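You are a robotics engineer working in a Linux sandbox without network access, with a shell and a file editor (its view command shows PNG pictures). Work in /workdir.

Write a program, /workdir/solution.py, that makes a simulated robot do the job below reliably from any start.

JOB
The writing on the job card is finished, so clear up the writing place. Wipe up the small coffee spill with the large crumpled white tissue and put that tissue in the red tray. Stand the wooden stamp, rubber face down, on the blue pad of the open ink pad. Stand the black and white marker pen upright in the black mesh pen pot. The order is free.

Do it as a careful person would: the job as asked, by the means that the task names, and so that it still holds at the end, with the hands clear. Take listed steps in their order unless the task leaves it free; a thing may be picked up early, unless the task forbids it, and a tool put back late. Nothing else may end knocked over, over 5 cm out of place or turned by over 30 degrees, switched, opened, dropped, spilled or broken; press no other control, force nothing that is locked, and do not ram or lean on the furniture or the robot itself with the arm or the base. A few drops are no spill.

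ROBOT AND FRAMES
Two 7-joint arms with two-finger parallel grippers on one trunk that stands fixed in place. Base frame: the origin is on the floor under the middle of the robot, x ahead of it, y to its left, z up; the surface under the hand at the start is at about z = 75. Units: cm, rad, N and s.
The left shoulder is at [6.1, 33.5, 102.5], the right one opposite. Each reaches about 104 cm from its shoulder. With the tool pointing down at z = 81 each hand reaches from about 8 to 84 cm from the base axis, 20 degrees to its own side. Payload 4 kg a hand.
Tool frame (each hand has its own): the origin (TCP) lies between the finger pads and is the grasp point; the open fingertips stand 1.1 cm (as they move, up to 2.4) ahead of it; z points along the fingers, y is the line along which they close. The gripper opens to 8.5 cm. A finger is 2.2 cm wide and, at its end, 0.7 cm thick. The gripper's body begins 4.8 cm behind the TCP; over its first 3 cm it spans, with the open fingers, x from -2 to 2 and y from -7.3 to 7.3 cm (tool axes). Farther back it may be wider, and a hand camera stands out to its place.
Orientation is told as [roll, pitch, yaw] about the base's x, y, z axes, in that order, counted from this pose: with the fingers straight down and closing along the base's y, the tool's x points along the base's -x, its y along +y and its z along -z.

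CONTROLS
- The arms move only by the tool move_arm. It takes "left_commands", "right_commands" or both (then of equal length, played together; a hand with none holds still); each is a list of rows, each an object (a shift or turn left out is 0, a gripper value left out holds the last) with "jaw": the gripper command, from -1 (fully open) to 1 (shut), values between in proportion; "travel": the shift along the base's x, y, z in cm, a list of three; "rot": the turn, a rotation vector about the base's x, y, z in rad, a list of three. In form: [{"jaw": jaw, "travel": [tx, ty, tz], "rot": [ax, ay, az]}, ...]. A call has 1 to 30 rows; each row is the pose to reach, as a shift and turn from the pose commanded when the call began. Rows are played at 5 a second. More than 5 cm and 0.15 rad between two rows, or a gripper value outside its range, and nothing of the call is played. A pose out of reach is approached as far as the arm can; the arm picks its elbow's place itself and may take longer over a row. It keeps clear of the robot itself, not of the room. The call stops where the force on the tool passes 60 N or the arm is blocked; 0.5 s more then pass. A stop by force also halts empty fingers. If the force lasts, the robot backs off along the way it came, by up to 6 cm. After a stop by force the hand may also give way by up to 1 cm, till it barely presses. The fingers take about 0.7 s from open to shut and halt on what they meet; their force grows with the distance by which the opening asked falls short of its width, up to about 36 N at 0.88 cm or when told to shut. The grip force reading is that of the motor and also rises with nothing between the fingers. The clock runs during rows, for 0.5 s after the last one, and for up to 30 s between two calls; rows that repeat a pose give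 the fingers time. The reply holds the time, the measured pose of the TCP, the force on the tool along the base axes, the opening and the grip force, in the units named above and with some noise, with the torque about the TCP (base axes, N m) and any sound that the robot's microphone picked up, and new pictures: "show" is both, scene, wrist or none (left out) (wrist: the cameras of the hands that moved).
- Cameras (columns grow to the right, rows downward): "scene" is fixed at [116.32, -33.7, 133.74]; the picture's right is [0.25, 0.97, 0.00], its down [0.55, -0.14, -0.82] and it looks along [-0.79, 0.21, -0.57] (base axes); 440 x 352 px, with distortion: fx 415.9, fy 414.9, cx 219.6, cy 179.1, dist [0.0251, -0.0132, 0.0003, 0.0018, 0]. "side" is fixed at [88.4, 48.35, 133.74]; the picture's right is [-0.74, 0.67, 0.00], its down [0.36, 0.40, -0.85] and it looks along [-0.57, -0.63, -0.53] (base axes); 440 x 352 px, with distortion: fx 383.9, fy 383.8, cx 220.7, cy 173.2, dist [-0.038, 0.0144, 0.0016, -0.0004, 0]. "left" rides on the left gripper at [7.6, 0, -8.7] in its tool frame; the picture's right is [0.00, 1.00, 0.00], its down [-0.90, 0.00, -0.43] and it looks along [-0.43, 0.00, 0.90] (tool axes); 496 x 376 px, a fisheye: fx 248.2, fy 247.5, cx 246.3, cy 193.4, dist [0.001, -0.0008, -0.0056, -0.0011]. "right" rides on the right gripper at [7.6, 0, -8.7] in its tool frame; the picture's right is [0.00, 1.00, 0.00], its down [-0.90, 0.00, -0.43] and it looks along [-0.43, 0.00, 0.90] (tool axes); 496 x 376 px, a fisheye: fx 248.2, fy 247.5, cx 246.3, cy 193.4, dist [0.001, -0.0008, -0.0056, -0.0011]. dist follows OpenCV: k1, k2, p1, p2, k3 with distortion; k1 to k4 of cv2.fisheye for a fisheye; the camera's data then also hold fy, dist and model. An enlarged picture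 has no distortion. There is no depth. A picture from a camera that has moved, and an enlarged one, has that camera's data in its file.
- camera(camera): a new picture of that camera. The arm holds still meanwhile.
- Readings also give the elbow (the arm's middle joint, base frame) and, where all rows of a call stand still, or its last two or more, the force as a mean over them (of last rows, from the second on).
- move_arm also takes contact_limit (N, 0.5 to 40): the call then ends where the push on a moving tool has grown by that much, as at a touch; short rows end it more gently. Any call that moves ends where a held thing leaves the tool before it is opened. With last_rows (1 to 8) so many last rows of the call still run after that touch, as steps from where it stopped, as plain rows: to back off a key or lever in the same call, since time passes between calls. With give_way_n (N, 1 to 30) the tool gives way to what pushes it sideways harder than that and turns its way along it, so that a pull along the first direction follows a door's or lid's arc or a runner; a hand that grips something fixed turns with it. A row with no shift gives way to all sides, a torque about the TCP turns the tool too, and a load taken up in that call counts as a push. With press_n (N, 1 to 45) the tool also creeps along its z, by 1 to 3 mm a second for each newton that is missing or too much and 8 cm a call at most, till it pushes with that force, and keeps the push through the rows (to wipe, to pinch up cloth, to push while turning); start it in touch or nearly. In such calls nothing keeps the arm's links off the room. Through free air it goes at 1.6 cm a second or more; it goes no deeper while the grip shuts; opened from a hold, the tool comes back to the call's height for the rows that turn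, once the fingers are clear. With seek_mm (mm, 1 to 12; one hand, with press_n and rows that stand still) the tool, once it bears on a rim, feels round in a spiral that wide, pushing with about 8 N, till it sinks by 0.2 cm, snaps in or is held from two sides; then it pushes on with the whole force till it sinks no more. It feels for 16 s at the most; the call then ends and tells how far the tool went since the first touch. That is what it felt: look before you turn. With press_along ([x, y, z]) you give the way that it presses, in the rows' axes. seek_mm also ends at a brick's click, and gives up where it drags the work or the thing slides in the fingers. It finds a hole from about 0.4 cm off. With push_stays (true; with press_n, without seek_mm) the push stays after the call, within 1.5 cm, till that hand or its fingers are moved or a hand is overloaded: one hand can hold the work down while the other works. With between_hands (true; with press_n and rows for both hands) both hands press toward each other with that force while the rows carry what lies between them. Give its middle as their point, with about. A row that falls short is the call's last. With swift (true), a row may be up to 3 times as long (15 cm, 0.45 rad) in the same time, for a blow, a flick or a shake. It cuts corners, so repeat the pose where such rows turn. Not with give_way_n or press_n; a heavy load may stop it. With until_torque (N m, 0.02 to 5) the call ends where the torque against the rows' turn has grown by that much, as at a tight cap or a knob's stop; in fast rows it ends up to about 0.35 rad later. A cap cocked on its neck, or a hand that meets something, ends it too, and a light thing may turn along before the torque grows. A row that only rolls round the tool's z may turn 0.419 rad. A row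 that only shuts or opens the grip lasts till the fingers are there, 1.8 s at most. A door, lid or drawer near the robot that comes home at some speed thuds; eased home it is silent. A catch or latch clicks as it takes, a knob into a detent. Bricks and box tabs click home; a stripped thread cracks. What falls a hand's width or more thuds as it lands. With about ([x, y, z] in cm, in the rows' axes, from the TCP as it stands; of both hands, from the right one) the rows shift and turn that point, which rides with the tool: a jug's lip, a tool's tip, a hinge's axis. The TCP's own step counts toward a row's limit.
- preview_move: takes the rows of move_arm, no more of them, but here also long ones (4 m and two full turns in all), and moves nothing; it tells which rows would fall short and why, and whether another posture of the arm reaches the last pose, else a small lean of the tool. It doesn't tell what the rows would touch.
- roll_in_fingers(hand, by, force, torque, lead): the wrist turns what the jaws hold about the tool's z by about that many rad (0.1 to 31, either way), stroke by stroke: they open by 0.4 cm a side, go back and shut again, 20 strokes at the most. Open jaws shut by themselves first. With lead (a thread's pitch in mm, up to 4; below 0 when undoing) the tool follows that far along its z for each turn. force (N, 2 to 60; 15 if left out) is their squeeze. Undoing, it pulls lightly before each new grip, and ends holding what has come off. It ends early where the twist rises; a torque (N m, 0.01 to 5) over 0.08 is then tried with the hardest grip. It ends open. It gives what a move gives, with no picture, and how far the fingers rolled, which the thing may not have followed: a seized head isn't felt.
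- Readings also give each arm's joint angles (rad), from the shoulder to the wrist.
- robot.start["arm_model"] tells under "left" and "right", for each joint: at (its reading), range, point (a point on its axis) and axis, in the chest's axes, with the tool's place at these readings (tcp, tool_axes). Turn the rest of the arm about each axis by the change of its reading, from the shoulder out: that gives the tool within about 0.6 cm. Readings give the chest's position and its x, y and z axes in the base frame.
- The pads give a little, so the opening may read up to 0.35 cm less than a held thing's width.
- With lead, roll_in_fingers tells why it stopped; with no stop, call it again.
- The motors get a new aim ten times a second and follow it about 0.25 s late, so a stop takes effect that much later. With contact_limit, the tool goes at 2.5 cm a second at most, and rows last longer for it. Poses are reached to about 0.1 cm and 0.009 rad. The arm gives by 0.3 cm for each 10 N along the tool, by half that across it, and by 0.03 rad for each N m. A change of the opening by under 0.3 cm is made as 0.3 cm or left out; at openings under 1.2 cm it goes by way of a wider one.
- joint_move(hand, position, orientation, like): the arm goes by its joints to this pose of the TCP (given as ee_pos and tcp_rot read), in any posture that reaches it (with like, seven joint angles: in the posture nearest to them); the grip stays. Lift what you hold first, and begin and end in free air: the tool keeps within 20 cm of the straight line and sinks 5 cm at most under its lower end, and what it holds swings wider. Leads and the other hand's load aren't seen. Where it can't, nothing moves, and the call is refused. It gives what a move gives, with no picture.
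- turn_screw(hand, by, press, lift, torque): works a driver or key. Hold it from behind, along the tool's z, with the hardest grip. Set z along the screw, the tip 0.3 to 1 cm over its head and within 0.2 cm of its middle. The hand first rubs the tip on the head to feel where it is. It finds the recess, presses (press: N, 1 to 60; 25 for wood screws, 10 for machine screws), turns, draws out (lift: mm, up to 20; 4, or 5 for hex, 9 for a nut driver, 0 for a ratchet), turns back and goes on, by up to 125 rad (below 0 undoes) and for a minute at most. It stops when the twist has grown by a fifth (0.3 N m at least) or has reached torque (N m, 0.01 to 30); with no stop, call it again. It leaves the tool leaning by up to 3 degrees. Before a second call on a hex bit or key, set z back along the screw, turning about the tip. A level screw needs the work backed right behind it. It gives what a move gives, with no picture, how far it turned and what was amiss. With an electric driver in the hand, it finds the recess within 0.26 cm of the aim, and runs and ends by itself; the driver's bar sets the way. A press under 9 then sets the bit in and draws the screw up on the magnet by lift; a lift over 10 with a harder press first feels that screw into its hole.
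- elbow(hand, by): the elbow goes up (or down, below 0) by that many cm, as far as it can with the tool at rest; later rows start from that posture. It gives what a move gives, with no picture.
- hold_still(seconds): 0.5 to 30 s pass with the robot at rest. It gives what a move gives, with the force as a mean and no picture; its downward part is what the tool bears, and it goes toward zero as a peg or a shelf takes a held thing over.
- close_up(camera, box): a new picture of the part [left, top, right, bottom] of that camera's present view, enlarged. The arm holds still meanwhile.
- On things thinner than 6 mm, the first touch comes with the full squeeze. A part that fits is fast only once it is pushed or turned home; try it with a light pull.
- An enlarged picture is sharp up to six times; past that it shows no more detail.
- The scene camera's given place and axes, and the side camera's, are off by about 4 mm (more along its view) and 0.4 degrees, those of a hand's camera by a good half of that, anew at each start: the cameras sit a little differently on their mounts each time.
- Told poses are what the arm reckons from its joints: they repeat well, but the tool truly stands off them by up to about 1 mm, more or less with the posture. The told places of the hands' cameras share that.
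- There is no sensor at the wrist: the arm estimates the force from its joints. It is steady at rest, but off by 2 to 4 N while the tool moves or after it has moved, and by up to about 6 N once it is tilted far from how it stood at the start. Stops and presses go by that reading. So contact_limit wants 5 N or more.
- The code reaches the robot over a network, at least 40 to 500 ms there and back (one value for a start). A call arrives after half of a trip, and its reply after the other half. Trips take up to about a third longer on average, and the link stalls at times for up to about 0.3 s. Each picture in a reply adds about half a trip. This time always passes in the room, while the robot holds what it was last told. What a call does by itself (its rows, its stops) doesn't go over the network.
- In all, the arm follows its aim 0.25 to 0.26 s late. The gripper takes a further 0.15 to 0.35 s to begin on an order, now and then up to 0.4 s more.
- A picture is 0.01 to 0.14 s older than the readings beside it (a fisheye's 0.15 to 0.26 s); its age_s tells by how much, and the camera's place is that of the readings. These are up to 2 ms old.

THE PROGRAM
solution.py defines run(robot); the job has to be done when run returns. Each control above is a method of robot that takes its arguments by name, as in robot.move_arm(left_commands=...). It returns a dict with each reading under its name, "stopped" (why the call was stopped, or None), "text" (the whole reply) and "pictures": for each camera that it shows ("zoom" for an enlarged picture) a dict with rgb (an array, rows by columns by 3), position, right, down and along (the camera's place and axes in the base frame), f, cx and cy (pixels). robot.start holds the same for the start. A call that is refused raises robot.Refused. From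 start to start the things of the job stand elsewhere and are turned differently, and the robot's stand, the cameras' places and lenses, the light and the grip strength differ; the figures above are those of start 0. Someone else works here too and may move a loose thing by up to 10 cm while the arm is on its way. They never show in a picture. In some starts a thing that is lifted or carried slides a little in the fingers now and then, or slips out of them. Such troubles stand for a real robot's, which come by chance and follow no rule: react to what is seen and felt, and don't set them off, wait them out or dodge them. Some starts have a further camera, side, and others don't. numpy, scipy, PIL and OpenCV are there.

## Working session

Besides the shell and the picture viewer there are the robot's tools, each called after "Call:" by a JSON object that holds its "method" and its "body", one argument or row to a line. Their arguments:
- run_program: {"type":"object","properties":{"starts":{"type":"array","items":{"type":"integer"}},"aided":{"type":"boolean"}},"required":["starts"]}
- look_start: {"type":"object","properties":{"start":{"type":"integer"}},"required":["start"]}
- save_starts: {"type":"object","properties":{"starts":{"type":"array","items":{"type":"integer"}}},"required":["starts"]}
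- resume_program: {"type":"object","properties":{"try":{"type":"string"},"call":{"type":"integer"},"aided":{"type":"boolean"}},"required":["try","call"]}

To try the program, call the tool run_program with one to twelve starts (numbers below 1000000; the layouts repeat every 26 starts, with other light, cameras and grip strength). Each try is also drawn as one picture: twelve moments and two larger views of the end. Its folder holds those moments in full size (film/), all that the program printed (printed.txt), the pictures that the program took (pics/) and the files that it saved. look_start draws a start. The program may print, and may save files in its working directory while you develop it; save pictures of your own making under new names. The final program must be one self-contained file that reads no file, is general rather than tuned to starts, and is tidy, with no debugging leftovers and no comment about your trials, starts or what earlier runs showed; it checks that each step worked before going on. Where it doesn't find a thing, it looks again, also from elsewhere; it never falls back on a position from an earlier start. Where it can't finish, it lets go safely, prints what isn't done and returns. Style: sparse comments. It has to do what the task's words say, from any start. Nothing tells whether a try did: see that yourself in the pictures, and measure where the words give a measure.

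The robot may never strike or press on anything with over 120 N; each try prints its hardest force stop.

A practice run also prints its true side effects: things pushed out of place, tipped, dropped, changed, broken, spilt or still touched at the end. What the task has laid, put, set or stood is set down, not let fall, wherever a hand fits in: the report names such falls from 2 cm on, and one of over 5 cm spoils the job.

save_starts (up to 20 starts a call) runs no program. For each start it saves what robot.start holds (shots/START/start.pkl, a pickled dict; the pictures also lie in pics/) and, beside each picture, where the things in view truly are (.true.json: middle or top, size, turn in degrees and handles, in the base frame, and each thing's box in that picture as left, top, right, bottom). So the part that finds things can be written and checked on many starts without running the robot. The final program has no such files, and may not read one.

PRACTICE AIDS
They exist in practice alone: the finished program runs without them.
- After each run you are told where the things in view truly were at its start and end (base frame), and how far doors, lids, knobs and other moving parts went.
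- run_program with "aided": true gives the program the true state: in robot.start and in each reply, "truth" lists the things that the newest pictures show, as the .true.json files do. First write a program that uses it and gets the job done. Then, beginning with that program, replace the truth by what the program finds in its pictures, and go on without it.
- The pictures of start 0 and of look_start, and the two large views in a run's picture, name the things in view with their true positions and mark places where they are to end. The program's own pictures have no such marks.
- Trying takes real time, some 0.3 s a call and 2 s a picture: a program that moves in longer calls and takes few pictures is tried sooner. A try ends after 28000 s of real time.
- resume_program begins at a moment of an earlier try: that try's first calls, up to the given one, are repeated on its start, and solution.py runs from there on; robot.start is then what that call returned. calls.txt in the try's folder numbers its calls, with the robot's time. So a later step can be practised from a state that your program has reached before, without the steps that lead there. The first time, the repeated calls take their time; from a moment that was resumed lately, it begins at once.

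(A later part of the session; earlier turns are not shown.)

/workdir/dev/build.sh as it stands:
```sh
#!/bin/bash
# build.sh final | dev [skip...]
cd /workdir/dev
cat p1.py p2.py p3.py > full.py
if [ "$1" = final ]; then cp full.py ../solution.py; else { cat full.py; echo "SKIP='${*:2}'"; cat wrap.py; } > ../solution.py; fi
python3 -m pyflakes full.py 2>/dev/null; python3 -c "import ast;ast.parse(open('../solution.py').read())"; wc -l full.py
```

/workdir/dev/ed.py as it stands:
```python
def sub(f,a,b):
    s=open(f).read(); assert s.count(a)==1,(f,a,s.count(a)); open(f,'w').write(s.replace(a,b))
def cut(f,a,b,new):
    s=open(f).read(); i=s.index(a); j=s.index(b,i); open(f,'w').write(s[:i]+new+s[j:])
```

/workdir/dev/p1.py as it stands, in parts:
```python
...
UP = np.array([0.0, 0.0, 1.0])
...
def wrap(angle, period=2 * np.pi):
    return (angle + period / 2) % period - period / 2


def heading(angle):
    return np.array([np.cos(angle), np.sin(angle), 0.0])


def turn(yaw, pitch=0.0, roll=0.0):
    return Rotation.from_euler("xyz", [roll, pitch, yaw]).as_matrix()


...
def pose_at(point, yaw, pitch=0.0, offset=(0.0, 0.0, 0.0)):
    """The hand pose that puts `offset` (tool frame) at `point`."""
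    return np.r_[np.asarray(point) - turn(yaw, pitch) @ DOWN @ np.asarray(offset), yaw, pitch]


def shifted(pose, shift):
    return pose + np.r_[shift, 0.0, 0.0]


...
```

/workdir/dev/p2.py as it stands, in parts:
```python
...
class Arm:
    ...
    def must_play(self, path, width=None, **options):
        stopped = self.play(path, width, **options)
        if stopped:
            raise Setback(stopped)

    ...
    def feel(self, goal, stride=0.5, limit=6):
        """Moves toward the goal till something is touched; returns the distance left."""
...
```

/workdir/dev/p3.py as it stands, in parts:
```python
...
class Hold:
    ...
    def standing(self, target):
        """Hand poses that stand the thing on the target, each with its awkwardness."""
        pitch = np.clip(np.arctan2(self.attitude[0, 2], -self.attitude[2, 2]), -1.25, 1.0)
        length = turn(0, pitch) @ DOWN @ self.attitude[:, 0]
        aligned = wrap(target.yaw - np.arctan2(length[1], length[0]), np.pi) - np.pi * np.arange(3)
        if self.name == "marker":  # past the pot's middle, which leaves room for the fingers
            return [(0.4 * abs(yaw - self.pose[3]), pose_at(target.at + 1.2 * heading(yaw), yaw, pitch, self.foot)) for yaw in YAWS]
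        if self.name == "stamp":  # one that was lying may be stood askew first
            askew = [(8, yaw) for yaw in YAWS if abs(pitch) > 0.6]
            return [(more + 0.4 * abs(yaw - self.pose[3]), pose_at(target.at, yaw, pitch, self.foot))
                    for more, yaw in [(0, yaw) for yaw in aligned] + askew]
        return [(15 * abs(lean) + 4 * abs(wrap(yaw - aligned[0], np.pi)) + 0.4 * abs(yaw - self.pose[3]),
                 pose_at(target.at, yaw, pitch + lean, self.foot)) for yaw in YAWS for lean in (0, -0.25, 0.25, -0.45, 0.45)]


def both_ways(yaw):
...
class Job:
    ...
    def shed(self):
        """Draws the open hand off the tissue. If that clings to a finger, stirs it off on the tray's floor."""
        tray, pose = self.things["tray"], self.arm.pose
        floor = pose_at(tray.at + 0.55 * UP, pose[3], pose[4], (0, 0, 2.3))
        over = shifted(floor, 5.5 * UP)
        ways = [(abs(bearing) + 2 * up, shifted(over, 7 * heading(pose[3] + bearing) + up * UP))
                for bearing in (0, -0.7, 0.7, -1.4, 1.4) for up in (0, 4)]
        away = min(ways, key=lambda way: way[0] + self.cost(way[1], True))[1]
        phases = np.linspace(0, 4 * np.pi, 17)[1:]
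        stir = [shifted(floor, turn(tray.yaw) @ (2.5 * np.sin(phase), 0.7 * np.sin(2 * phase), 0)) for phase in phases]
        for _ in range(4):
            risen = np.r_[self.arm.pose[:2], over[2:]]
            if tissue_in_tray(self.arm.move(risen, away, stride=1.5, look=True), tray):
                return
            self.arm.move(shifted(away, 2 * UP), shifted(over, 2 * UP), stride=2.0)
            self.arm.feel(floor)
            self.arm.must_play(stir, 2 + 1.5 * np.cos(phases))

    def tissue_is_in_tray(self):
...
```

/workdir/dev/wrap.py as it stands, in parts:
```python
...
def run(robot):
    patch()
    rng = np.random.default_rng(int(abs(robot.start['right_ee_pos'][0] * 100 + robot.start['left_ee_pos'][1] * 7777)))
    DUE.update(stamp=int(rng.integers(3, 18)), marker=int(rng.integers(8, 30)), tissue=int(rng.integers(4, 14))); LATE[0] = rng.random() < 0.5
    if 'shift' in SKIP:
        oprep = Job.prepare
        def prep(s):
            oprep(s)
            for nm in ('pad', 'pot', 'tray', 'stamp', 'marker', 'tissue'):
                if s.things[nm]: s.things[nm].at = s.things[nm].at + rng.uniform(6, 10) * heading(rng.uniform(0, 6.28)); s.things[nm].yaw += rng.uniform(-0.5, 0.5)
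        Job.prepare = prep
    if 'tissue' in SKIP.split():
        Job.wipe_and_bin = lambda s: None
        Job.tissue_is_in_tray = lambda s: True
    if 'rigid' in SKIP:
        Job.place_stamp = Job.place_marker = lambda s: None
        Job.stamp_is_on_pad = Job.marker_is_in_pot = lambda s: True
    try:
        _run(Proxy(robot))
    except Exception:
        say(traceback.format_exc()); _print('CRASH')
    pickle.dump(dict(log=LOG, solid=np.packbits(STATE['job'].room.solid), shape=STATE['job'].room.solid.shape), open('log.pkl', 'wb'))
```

View /workdir/dev/v.png

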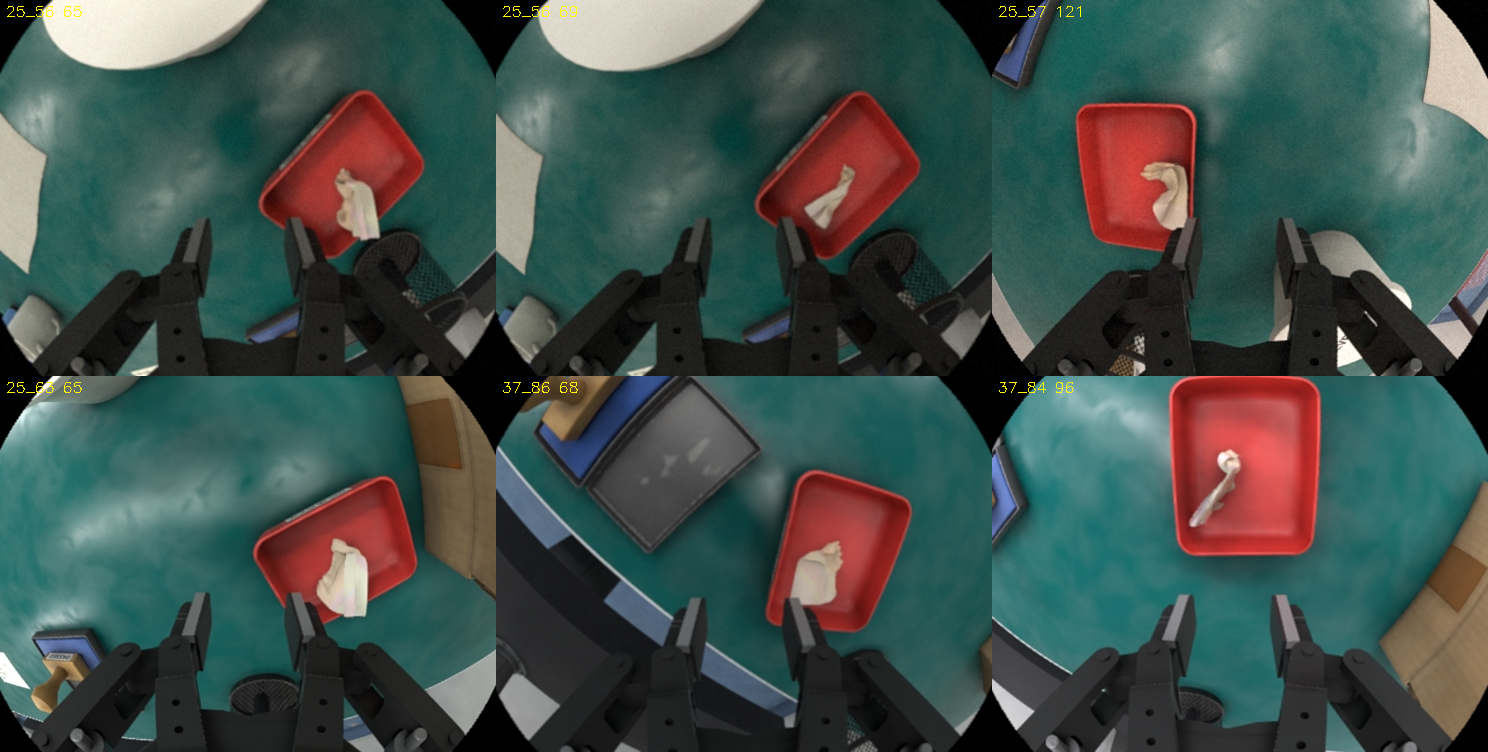

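```bash
cd /workdir/dev && cat > e3.py <<'E'
from ed import *
sub('p3.py','''shifted(over, 7 * heading(pose[3] + bearing) + up * UP))''','''shifted(over, (7 + 2.5 * abs(bearing)) * heading(pose[3] + bearing) + up * UP))''')
sub('p3.py','''        for _ in range(4):
            risen =''','''        for lower in (0, 0.1, 0.2, 0.3, 0.3):
            risen =''')
sub('p3.py','''            self.arm.feel(floor)
            self.arm.must_play(stir, 2 + 1.5 * np.cos(phases))
''','''            self.arm.feel(shifted(floor, -lower * UP))
            self.arm.must_play([shifted(self.arm.aim, shift) for shift in stir], 2 + 1.5 * np.cos(phases))
''')
sub('p3.py','''        stir = [shifted(floor, turn(tray.yaw) @ (2.5 * np.sin(phase), 0.7 * np.sin(2 * phase), 0)) for phase in phases]
''','''        stir = [turn(tray.yaw) @ (2.5 * np.sin(phase), 0.7 * np.sin(2 * phase), 0) for phase in phases]
''')
E
python3 e3.py && ./build.sh dev && sed -n '/def wipe_and_bin/,/# The whole/p' p3.py | grep -n "" | sed -n '1,16p;52,80p'
```

```text
1285 full.py
1:    def wipe_and_bin(self):
2:        if not self.soaked:
3:            self.search("spill")
4:        if not self.hold:
5:            self.take("tissue", lambda tissue: tissue_holds(tissue, self.things.get("tray")), "tray" if self.wiped else "spill", 5.0)
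6:        if not self.wiped:
7:            self.wipe()
8:        self.arm.feel(self.bring("tray"))
9:        self.check_hold()
10:        self.arm.grip(4.0)
11:        self.hold = None
12:        self.things["tissue"] = Thing(self.things["tray"].at + 1.4 * UP)
13:        with suppress(Setback):
14:            self.shed()
15:
16:    def wipe(self):
52:        return None
53:
54:    def shed(self):
55:        """Draws the open hand off the tissue. If that clings to a finger, stirs it off on the tray's floor."""
56:        tray, pose = self.things["tray"], self.arm.pose
57:        floor = pose_at(tray.at + 0.55 * UP, pose[3], pose[4], (0, 0, 2.3))
58:        over = shifted(floor, 5.5 * UP)
59:        ways = [(abs(bearing) + 2 * up, shifted(over, (7 + 2.5 * abs(bearing)) * heading(pose[3] + bearing) + up * UP))
60:                for bearing in (0, -0.7, 0.7, -1.4, 1.4) for up in (0, 4)]
61:        away = min(ways, key=lambda way: way[0] + self.cost(way[1], True))[1]
62:        phases = np.linspace(0, 4 * np.pi, 17)[1:]
63:        stir = [turn(tray.yaw) @ (2.5 * np.sin(phase), 0.7 * np.sin(2 * phase), 0) for phase in phases]
64:        for lower in (0, 0.1, 0.2, 0.3, 0.3):
65:            risen = np.r_[self.arm.pose[:2], over[2:]]
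66:            if tissue_in_tray(self.arm.move(risen, away, stride=1.5, look=True), tray):
67:                return
68:            self.arm.move(shifted(away, 2 * UP), shifted(over, 2 * UP), stride=2.0)
69:            self.arm.feel(shifted(floor, -lower * UP))
70:            self.arm.must_play([shifted(self.arm.aim, shift) for shift in stir], 2 + 1.5 * np.cos(phases))
71:
72:    def tissue_is_in_tray(self):
73:        view = self.travel(self.vantage(self.known("tray").at, 3, 16))
74:        tray = self.things["tray"] = self.find("tray", [view], self.things["tray"].at) or self.things["tray"]
75:        return self.wiped and tissue_in_tray(view, tray)
76:
77:    # The whole
```

Call:
{"method": "run_program", "body": {
  "starts": [89,55,63,56],
  "aided": true
}}

```text
start 89: the program ran to its end; ended at 243 s after 87 calls; force stops 0; side effects: none; picture: runs/038_start89/film.png
truly, at the start (base frame, cm): large crumpled tissue middle [55.1, 3.1, 76.3], its own corners [[60.7, 2.7, 77.1], [57.2, 1.9, 75.4], [50.2, 4.5, 75.0], [49.9, 4.5, 77.1]], 29% lying open; reject tray top [54.4, -48.1, 75.4], turned 106.0 degrees; rubber stamp middle [31.9, -15.1, 78.9], turned 94.0 degrees; ink pad top [48.4, -17.8, 76.4], turned 86.0 degrees; marker pen middle [45.0, 11.0, 75.9], turned 90.0 degrees; pen pot top [38.0, -39.1, 75.4], turned 130.0 degrees; pen pot middle [38.0, -39.1, 79.9], turned 130.0 degrees; packing carton right flap middle [62.3, -56.4, 86.3], turned to 5.0 degrees (shut -90.0, open 60.0); flask cup middle [74.0, 25.0, 98.2], turned 90.0 degrees; red reject tray middle [54.4, -48.1, 76.4], turned 106.0 degrees; white tub lid middle [75.0, -35.0, 82.9], turned 90.0 degrees; mug middle [69.0, 11.0, 79.7], turned -130.0 degrees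; ink pad middle [44.8, -17.6, 75.8], turned 86.0 degrees; job card middle [45.0, 11.0, 75.0], turned -94.0 degrees; vacuum flask middle [74.0, 25.0, 87.6], turned 90.0 degrees; white parts tub middle [75.0, -35.0, 79.0], turned 90.0 degrees
truly, at the end (base frame, cm): large crumpled tissue middle [51.3, -46.2, 76.1], its own corners [[53.0, -48.1, 75.5], [52.1, -45.6, 75.4], [51.1, -44.7, 75.4], [50.7, -45.4, 79.1]], 9% lying open; reject tray top [54.4, -48.1, 75.4], turned 106.0 degrees; rubber stamp middle [48.4, -17.7, 80.3], turned 85.0 degrees; ink pad top [48.4, -17.8, 76.4], turned 86.0 degrees; marker pen middle [37.5, -40.6, 81.9], turned -112.0 degrees; pen pot top [38.0, -39.1, 75.4], turned 130.0 degrees; pen pot middle [38.0, -39.1, 79.9], turned 130.0 degrees; red reject tray middle [54.4, -48.1, 76.4], turned 106.0 degrees; packing carton right flap middle [62.3, -56.4, 86.3], turned to 5.0 degrees (shut -90.0, open 60.0); ink pad middle [44.8, -17.6, 75.8], turned 86.0 degrees; packing carton back flap middle [52.5, -70.6, 86.8], turned to 4.0 degrees (shut -90.0, open 60.0); white tub lid middle [75.0, -35.0, 82.9], turned 90.0 degrees; clear clip base middle [59.0, 55.1, 75.6], turned 78.0 degrees; clear clip base middle [59.2, 45.9, 75.6], turned -3.0 degrees; clear clip base middle [60.9, 53.4, 75.7], turned -86.0 degrees; clear clip base middle [61.1, 50.1, 75.7], turned -21.0 degrees
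truly, parts that move: packing carton right flap turns from -90 (shut) to 60 (open) degrees: 5 at the start, 5 to 5 on the way, 5 at the end; packing carton back flap turns from -90 (shut) to 60 (open) degrees: 4 at the start, 4 to 4 on the way, 4 at the end; packing carton front flap turns from -90 (shut) to 60 (open) degrees: 6 at the start, 6 to 6 on the way, 6 at the end; packing carton left flap turns from -90 (shut) to 60 (open) degrees: 7 at the start, 7 to 7 on the way, 7 at the end
Setback: stopped in row 16 (right hand): the held thing left the tool; the comm
Setback: stopped in row 8 (right hand): the held thing left the tool; the comma
The writing place is cleared.

start 55: the program ran to its end; ended at 148 s after 64 calls; force stops 0; side effects: none; picture: runs/038_start55/film.png
truly, at the start (base frame, cm): large crumpled tissue middle [60.1, 3.2, 76.3], its own corners [[65.7, 2.7, 77.1], [62.2, 1.9, 75.4], [55.2, 4.5, 75.0], [54.9, 4.6, 77.1]], 29% lying open; reject tray top [59.7, -41.5, 75.4], turned 77.0 degrees; rubber stamp middle [38.2, -8.0, 78.9], turned -43.0 degrees; ink pad top [36.2, -25.0, 76.4], turned -88.0 degrees; marker pen middle [50.0, 11.0, 75.9], turned 90.0 degrees; pen pot top [43.2, -44.5, 75.4], turned -154.0 degrees; job card middle [50.0, 11.0, 75.0], turned -94.0 degrees; pen pot middle [43.2, -44.5, 79.9], turned -154.0 degrees; ink pad middle [39.8, -24.9, 75.8], turned -88.0 degrees; red reject tray middle [59.7, -41.5, 76.4], turned 77.0 degrees; packing carton right flap middle [67.3, -56.3, 86.3], turned to 5.0 degrees (shut -90.0, open 60.0); white tub lid middle [80.0, -35.0, 82.9], turned 90.0 degrees; mug middle [74.0, 11.0, 79.7], turned -130.0 degrees
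truly, at the end (base frame, cm): large crumpled tissue middle [58.6, -40.2, 76.3], its own corners [[59.4, -42.6, 75.5], [59.5, -40.8, 75.5], [59.2, -38.4, 75.4], [56.7, -38.0, 78.4]], 12% lying open; reject tray top [59.7, -41.5, 75.4], turned 77.0 degrees; rubber stamp middle [36.3, -25.0, 80.3], turned -89.0 degrees; ink pad top [36.2, -25.0, 76.4], turned -88.0 degrees; marker pen middle [43.3, -45.3, 82.1], turned -93.0 degrees; pen pot top [43.2, -44.5, 75.4], turned -154.0 degrees; pen pot middle [43.2, -44.5, 79.9], turned -154.0 degrees; red reject tray middle [59.7, -41.5, 76.4], turned 77.0 degrees; packing carton right flap middle [67.3, -56.3, 86.3], turned to 5.0 degrees (shut -90.0, open 60.0); ink pad middle [39.8, -24.9, 75.8], turned -88.0 degrees; packing carton back flap middle [57.5, -70.5, 86.8], turned to 4.0 degrees (shut -90.0, open 60.0); white tub lid middle [80.0, -35.0, 82.9], turned 90.0 degrees; packing carton middle [68.0, -70.0, 78.1], turned 93.0 degrees; clear clip base middle [64.0, 55.1, 75.6], turned 78.0 degrees; white parts tub middle [80.0, -35.0, 79.0], turned 90.0 degrees; clear clip base middle [64.2, 46.0, 75.6], turned -3.0 degrees
truly, parts that move: packing carton right flap turns from -90 (shut) to 60 (open) degrees: 5 at the start, 5 to 5 on the way, 5 at the end; packing carton back flap turns from -90 (shut) to 60 (open) degrees: 4 at the start, 4 to 4 on the way, 4 at the end; packing carton front flap turns from -90 (shut) to 60 (open) degrees: 6 at the start, 6 to 6 on the way, 6 at the end
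The writing place is cleared.

start 63: the program ran to its end; ended at 203 s after 73 calls; force stops 0; side effects: none; picture: runs/038_start63/film.png
truly, at the start (base frame, cm): large crumpled tissue middle [55.1, 3.1, 76.3], its own corners [[60.7, 2.7, 77.1], [57.2, 1.9, 75.4], [50.2, 4.5, 75.0], [49.9, 4.5, 77.1]], 29% lying open; reject tray top [54.4, -48.1, 75.4], turned 106.0 degrees; rubber stamp middle [31.9, -15.1, 78.9], turned 94.0 degrees; ink pad top [48.4, -17.8, 76.4], turned 86.0 degrees; marker pen middle [45.0, 11.0, 75.9], turned 90.0 degrees; pen pot top [38.0, -39.1, 75.4], turned 130.0 degrees; pen pot middle [38.0, -39.1, 79.9], turned 130.0 degrees; flask cup middle [74.0, 25.0, 98.2], turned 90.0 degrees; packing carton right flap middle [62.3, -56.4, 86.3], turned to 5.0 degrees (shut -90.0, open 60.0); packing carton back flap middle [52.5, -70.6, 86.8], turned to 4.0 degrees (shut -90.0, open 60.0); mug middle [69.0, 11.0, 79.7], turned -130.0 degrees; red reject tray middle [54.4, -48.1, 76.4], turned 106.0 degrees; job card middle [45.0, 11.0, 75.0], turned -94.0 degrees; vacuum flask middle [74.0, 25.0, 87.6], turned 90.0 degrees; ink pad middle [44.8, -17.6, 75.8], turned 86.0 degrees; white tub lid middle [75.0, -35.0, 82.9], turned 90.0 degrees
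truly, at the end (base frame, cm): large crumpled tissue middle [53.4, -47.0, 75.6], its own corners [[54.2, -49.0, 75.5], [53.4, -48.2, 75.4], [53.4, -45.9, 75.4], [50.6, -44.5, 75.9]], 14% lying open; reject tray top [54.4, -48.1, 75.4], turned 106.0 degrees; rubber stamp middle [48.4, -17.8, 80.3], turned 86.0 degrees; ink pad top [48.4, -17.8, 76.4], turned 86.0 degrees; marker pen middle [38.3, -40.0, 82.1], turned -94.0 degrees; pen pot top [38.0, -39.1, 75.4], turned 130.0 degrees; pen pot middle [38.0, -39.1, 79.9], turned 130.0 degrees; red reject tray middle [54.4, -48.1, 76.4], turned 106.0 degrees; packing carton right flap middle [62.3, -56.4, 86.3], turned to 5.0 degrees (shut -90.0, open 60.0); ink pad middle [44.8, -17.6, 75.8], turned 86.0 degrees; packing carton back flap middle [52.5, -70.6, 86.8], turned to 4.0 degrees (shut -90.0, open 60.0); white tub lid middle [75.0, -35.0, 82.9], turned 90.0 degrees; clear clip base middle [59.0, 55.1, 75.6], turned 78.0 degrees; clear clip base middle [59.2, 45.9, 75.6], turned -3.0 degrees; clear clip base middle [60.9, 53.4, 75.7], turned -86.0 degrees; clear clip base middle [61.1, 50.1, 75.7], turned -21.0 degrees
truly, parts that move: packing carton right flap turns from -90 (shut) to 60 (open) degrees: 5 at the start, 5 to 5 on the way, 5 at the end; packing carton back flap turns from -90 (shut) to 60 (open) degrees: 4 at the start, 4 to 4 on the way, 4 at the end; packing carton front flap turns from -90 (shut) to 60 (open) degrees: 6 at the start, 6 to 6 on the way, 6 at the end; packing carton left flap turns from -90 (shut) to 60 (open) degrees: 7 at the start, 7 to 7 on the way, 7 at the end
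Setback: stopped in row 6 (right hand): the held thing left the tool; the comma
The writing place is cleared.

start 56: the program ran to its end; ended at 201 s after 78 calls; force stops 0; side effects: none; picture: runs/038_start56/film.png
truly, at the start (base frame, cm): large crumpled tissue middle [55.1, 8.1, 76.3], its own corners [[60.7, 7.7, 77.1], [57.2, 6.9, 75.4], [50.2, 9.5, 75.0], [49.9, 9.6, 77.1]], 29% lying open; reject tray top [58.4, -28.5, 75.4], turned 94.0 degrees; rubber stamp middle [30.0, 4.3, 78.9], turned -87.0 degrees; ink pad top [44.8, -14.3, 76.4], turned 88.0 degrees; marker pen middle [45.0, 16.0, 75.9], turned 90.0 degrees; pen pot top [45.7, -27.2, 75.4], turned 103.0 degrees; pen pot middle [45.7, -27.2, 79.9], turned 103.0 degrees; red reject tray middle [58.4, -28.5, 76.4], turned 94.0 degrees; job card middle [45.0, 16.0, 75.0], turned -94.0 degrees; ink pad middle [41.2, -14.2, 75.8], turned 88.0 degrees; packing carton right flap middle [62.3, -51.3, 86.3], turned to 5.0 degrees (shut -90.0, open 60.0); flask cup middle [74.0, 30.0, 98.2], turned 90.0 degrees; white tub lid middle [75.0, -30.0, 82.9], turned 90.0 degrees; mug middle [69.0, 16.0, 79.7], turned -130.0 degrees; white parts tub middle [75.0, -30.0, 79.0], turned 90.0 degrees; vacuum flask middle [74.0, 30.0, 87.6], turned 90.0 degrees
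truly, at the end (base frame, cm): large crumpled tissue middle [56.2, -27.9, 75.7], its own corners [[58.1, -29.7, 75.4], [56.7, -28.9, 75.4], [55.1, -26.2, 75.9], [54.3, -25.7, 77.6]], 12% lying open; reject tray top [57.9, -28.6, 75.4], turned 96.0 degrees; rubber stamp middle [44.7, -14.2, 80.3], turned -94.0 degrees; ink pad top [44.8, -14.3, 76.4], turned 88.0 degrees; marker pen middle [45.4, -27.7, 82.1], turned -123.0 degrees; pen pot top [45.7, -27.2, 75.4], turned 103.0 degrees; pen pot middle [45.7, -27.2, 79.9], turned 103.0 degrees; red reject tray middle [57.9, -28.6, 76.4], turned 96.0 degrees; ink pad middle [41.2, -14.2, 75.8], turned 88.0 degrees; packing carton right flap middle [62.3, -51.3, 86.3], turned to 5.0 degrees (shut -90.0, open 60.0); white tub lid middle [75.0, -30.0, 82.9], turned 90.0 degrees; white parts tub middle [75.0, -30.0, 79.0], turned 90.0 degrees; packing carton back flap middle [52.5, -65.5, 86.8], turned to 4.0 degrees (shut -90.0, open 60.0); clear clip base middle [59.2, 51.0, 75.6], turned -3.0 degrees; clear clip base middle [59.0, 60.1, 75.6], turned 78.0 degrees; clear clip base middle [59.6, 48.1, 75.7], turned 179.0 degrees
truly, parts that move: packing carton right flap turns from -90 (shut) to 60 (open) degrees: 5 at the start, 5 to 5 on the way, 5 at the end; packing carton back flap turns from -90 (shut) to 60 (open) degrees: 4 at the start, 4 to 4 on the way, 4 at the end; packing carton front flap turns from -90 (shut) to 60 (open) degrees: 6 at the start, 6 to 6 on the way, 6 at the end
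The writing place is cleared.
```

```bash
cd /workdir/dev && grep -v preview ../runs/038_start89/log.txt | sed -n '9,75p' | grep -vE "find (pad|pot|spill|tray)|PRINT" | cut -c1-150;  grep -B3 -A7 "  stop:" ../runs/038_start63/log.txt | grep -v PRINT| cut -c1-150; grep "in tray" ../runs/038_*/log.txt | cut -c1-140
```

```text
[29|6] CHECK marker_first False {'centre': [45.0, 11.0, 75.9], 'tilt': 0, 'yaw': 90.0}
[29|7] plan 0.1 (32,-15,82)(-30,0) (49,-18,83)(-40,0)
[35|8] find stamp (32.0,-15.3,81.4) y95 s0.87   err (0.1,-0.2) 1d
[36|9] find stamp (32.0,-15.2,81.4) y95 s0.87   err (0.1,-0.1) 1d
[43|12] grip 0 -> 3.15 at (31.96,-15.15,81.54)
[44|14] plan 0.1 (49,-18,83)(-39,0)
[48|15] held stamp w 3.15 foot (53.4,-21.9,80.0) tilt 0 T [53.2, -21.7, 84.3] tilt 0 foot [80.4, 88.2]
[57|19] grip 7.0 -> 6.96 at (48.47,-17.77,82.93)
[61|21] find stamp (48.5,-18.0,82.8) y88 s0.86   err (0.1,-0.3) 3d
[61|21] CHECK stamp_is_on_pad True {'centre': [48.4, -17.7, 80.3], 'tilt': 0, 'yaw': 85.0}
[61|22] plan 1.3 (45,8,78)(-90,45) (38,-38,85)(-90,-45)
[65|23] find marker (44.7,10.9,75.9) y90 s0.79   err (-0.3,-0.1) 0d
[68|24] find marker (44.7,10.9,75.9) y90 s0.79   err (-0.3,-0.1) 0d
[74|27] grip 0 -> 1.68 at (44.77,8.03,77.67)
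[75|29] plan 0.9 (38,-38,85)(-90,-45)
[80|30]   stop: stopped in row 16 (right hand): the held thing left the tool; the commanded pose [40.74, -18.05, 98.72] [0.0, -0.3, -0.2] 0.0
[86|33] CHECK marker_is_in_pot False {'centre': [41.1, -27.4, 76.4], 'tilt': 5, 'yaw': 89.0}
[89|34] find marker None 
[96|36] find marker (41.2,-27.7,75.9) y88 s0.68   err (0.1,-0.3) -0d
[96|37] plan 28.2 (41,-24,78)(-272,25) (38,-40,86)(-270,-65)
[107|39] find marker (41.2,-27.5,75.9) y88 s0.64   err (0.1,-0.1) -0d
[109|40] find marker (41.2,-27.4,75.9) y88 s0.70   err (0.1,-0.0) -0d
[116|43] grip 0 -> 2.01 at (41.30,-24.13,77.90)
[117|45] plan 3.0 (38,-40,86)(-270,-65)
[123|46] held_marker 61 free 9.9 -> 9.6 s2.69 False
[123|46] held marker w 2.01 foot (37.9,-41.9,87.6) tilt 4 T [37.9, -42.8, 94.1] tilt 94 foot [87.3, 100.9]
[127|48]   stop: stopped in row 8 (right hand): the held thing left the tool; the commanded pose  [38.04, -39.28, 93.63] [-1.1, 0.1, 1.7] 0.0
[133|51] CHECK marker_is_in_pot True {'centre': [37.5, -40.6, 81.9], 'tilt': 111, 'yaw': -112.0}
[136|53] plan 0.1 (53,3,78)(-191,30) (62,-9,79)(-180,0)
[142|54] find tissue (55.2,3.2,76.4) y168 s0.92  (10.0,2.5) err (0.1,0.1)
[144|55] find tissue (55.2,3.2,76.4) y168 s0.95  (9.9,2.5) err (0.1,0.1)
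[150|58] grip 0 -> 0.15 at (51.46,4.03,78.01)
[178|66] plan 14.4 (63,-0,89)(-195,0)
[181|67] stain 0.93 (60.8,-11.3,75.0) 1.00
[207|74] plan 14.4 (63,-0,89)(-195,0)
[210|75] stain 0.00 (62.9,-9.5,75.0) 1.00
[210|76] plan 15.6 (61,-18,89)(-180,0)
[214|77] stain 0.00 (62.9,-9.5,75.0) 1.00
[214|78] plan 4.2 (54,-46,79)(-255,14)
[219|79] held tissue w 0.15 foot (63.8,-44.3,86.4) tilt 15 T [63.5, -43.2, 86.9] tilt None foot None
[229|82] grip 4.0 -> 3.96 at (53.66,-45.57,78.64)
[232|83] in tray? True ([51.3, -46.2, 76.1], 'local', '(2.5,2.4,0.7)', 'top', 79.5)
[235|84] in tray? True ([51.3, -46.2, 76.1], 'local', '(2.4,2.5,0.7)', 'top', 79.5)
[235|84] CHECK tissue_is_in_tray True {'centre': [51.3, -46.2, 76.1]}
[238|85] find stamp (48.2,-17.6,82.8) y90 s0.85   err (-0.2,0.1) 5d
[238|85] CHECK stamp_is_on_pad True {'centre': [48.4, -17.7, 80.3], 'tilt': 0, 'yaw': 85.0}
[241|86] CHECK marker_is_in_pot True {'centre': [37.5, -40.6, 81.9], 'tilt': 111, 'yaw': -112.0}
[84|32] held_marker 38 free 8.7 -> 8.7 s2.54 True
[84|32] held marker w 1.69 foot (38.2,-36.2,87.2) tilt 1 T [38.4, -36.2, 94.0] tilt 87 foot [87.2, 100.8]
[84|32] find pot (38.1,-38.9,75.4) y0 s0.57   err (0.1,0.2)
[87|34]   stop: stopped in row 6 (right hand): the held thing left the tool; the commanded pose  [38.24, -38.57, 94.52] [-2.1, -1.2, -0.6] 0.0
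[92|37] find pot (37.9,-38.9,75.4) y0 s0.53   err (-0.1,0.2)
[92|37] CHECK marker_is_in_pot True {'centre': [38.3, -40.0, 82.1], 'tilt': 90, 'yaw': -94.0}
[96|38] find spill (63.1,-9.8,75.0) y0 s1.00   
[96|39] plan 0.9 (52,3,78)(-189,30) (62,-10,79)(-180,0)
[102|40] find tissue (55.4,3.1,76.4) y168 s0.95  (10.3,2.5) err (0.3,-0.0)
[104|41] find tissue (55.4,3.0,76.4) y167 s0.95  (10.2,2.6) err (0.3,-0.1)
../runs/038_start55/log.txt:[139|60] in tray? True ([58.6, -40.2, 76.3], 'local', '(0.8,1.2,0.9)', 'top', 78.9)
../runs/038_start55/log.txt:[141|61] in tray? True ([58.6, -40.2, 76.3], 'local', '(0.8,1.6,0.9)', 'top', 78.9)
../runs/038_start56/log.txt:[178|70] in tray? False ([56.2, -28.7, 75.9], 'local', '(0.0,1.9,0.5)', 'top', 78.8)
../runs/038_start56/log.txt:[191|74] in tray? True ([56.2, -27.9, 75.7], 'local', '(0.8,1.8,0.3)', 'top', 77.9)
../runs/038_start56/log.txt:[194|75] in tray? True ([56.2, -27.9, 75.7], 'local', '(1.1,1.7,0.3)', 'top', 77.9)
../runs/038_start63/log.txt:[192|69] in tray? True ([53.4, -47.0, 75.6], 'local', '(1.4,0.5,0.2)', 'top', 76.3)
../runs/038_start63/log.txt:[195|70] in tray? True ([53.4, -47.0, 75.6], 'local', '(1.5,0.6,0.2)', 'top', 76.3)
../runs/038_start89/log.txt:[232|83] in tray? True ([51.3, -46.2, 76.1], 'local', '(2.5,2.4,0.7)', 'top', 79.5)
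../runs/038_start89/log.txt:[235|84] in tray? True ([51.3, -46.2, 76.1], 'local', '(2.4,2.5,0.7)', 'top', 79.5)
```

```bash
cd /workdir/dev && cat > e4.py <<'E'
from ed import *
sub('p3.py','''        return [(15 * abs(lean) + 4 * abs(wrap(yaw - aligned[0], np.pi)) + 0.4 * abs(yaw - self.pose[3]),
                 pose_at(target.at, yaw, pitch + lean, self.foot)) for yaw in YAWS for lean in (0, -0.25, 0.25, -0.45, 0.45)]
''','''        return [(15 * abs(lean) + 4 * abs(wrap(yaw - aligned[0], np.pi)) + 0.4 * abs(yaw - self.pose[3]),
                 pose_at(target.at - heading(yaw), yaw, pitch + lean, self.foot))  # the tissue sinks forward once let go
                for yaw in YAWS for lean in (0, -0.25, 0.25, -0.45, 0.45)]
''')
sub('wrap.py','marker=int(rng.integers(8, 30))','marker=int(rng.integers(14, 27))')
E
python3 e4.py && ./build.sh dev tissue drop:ma
```

```text
1286 full.py
```

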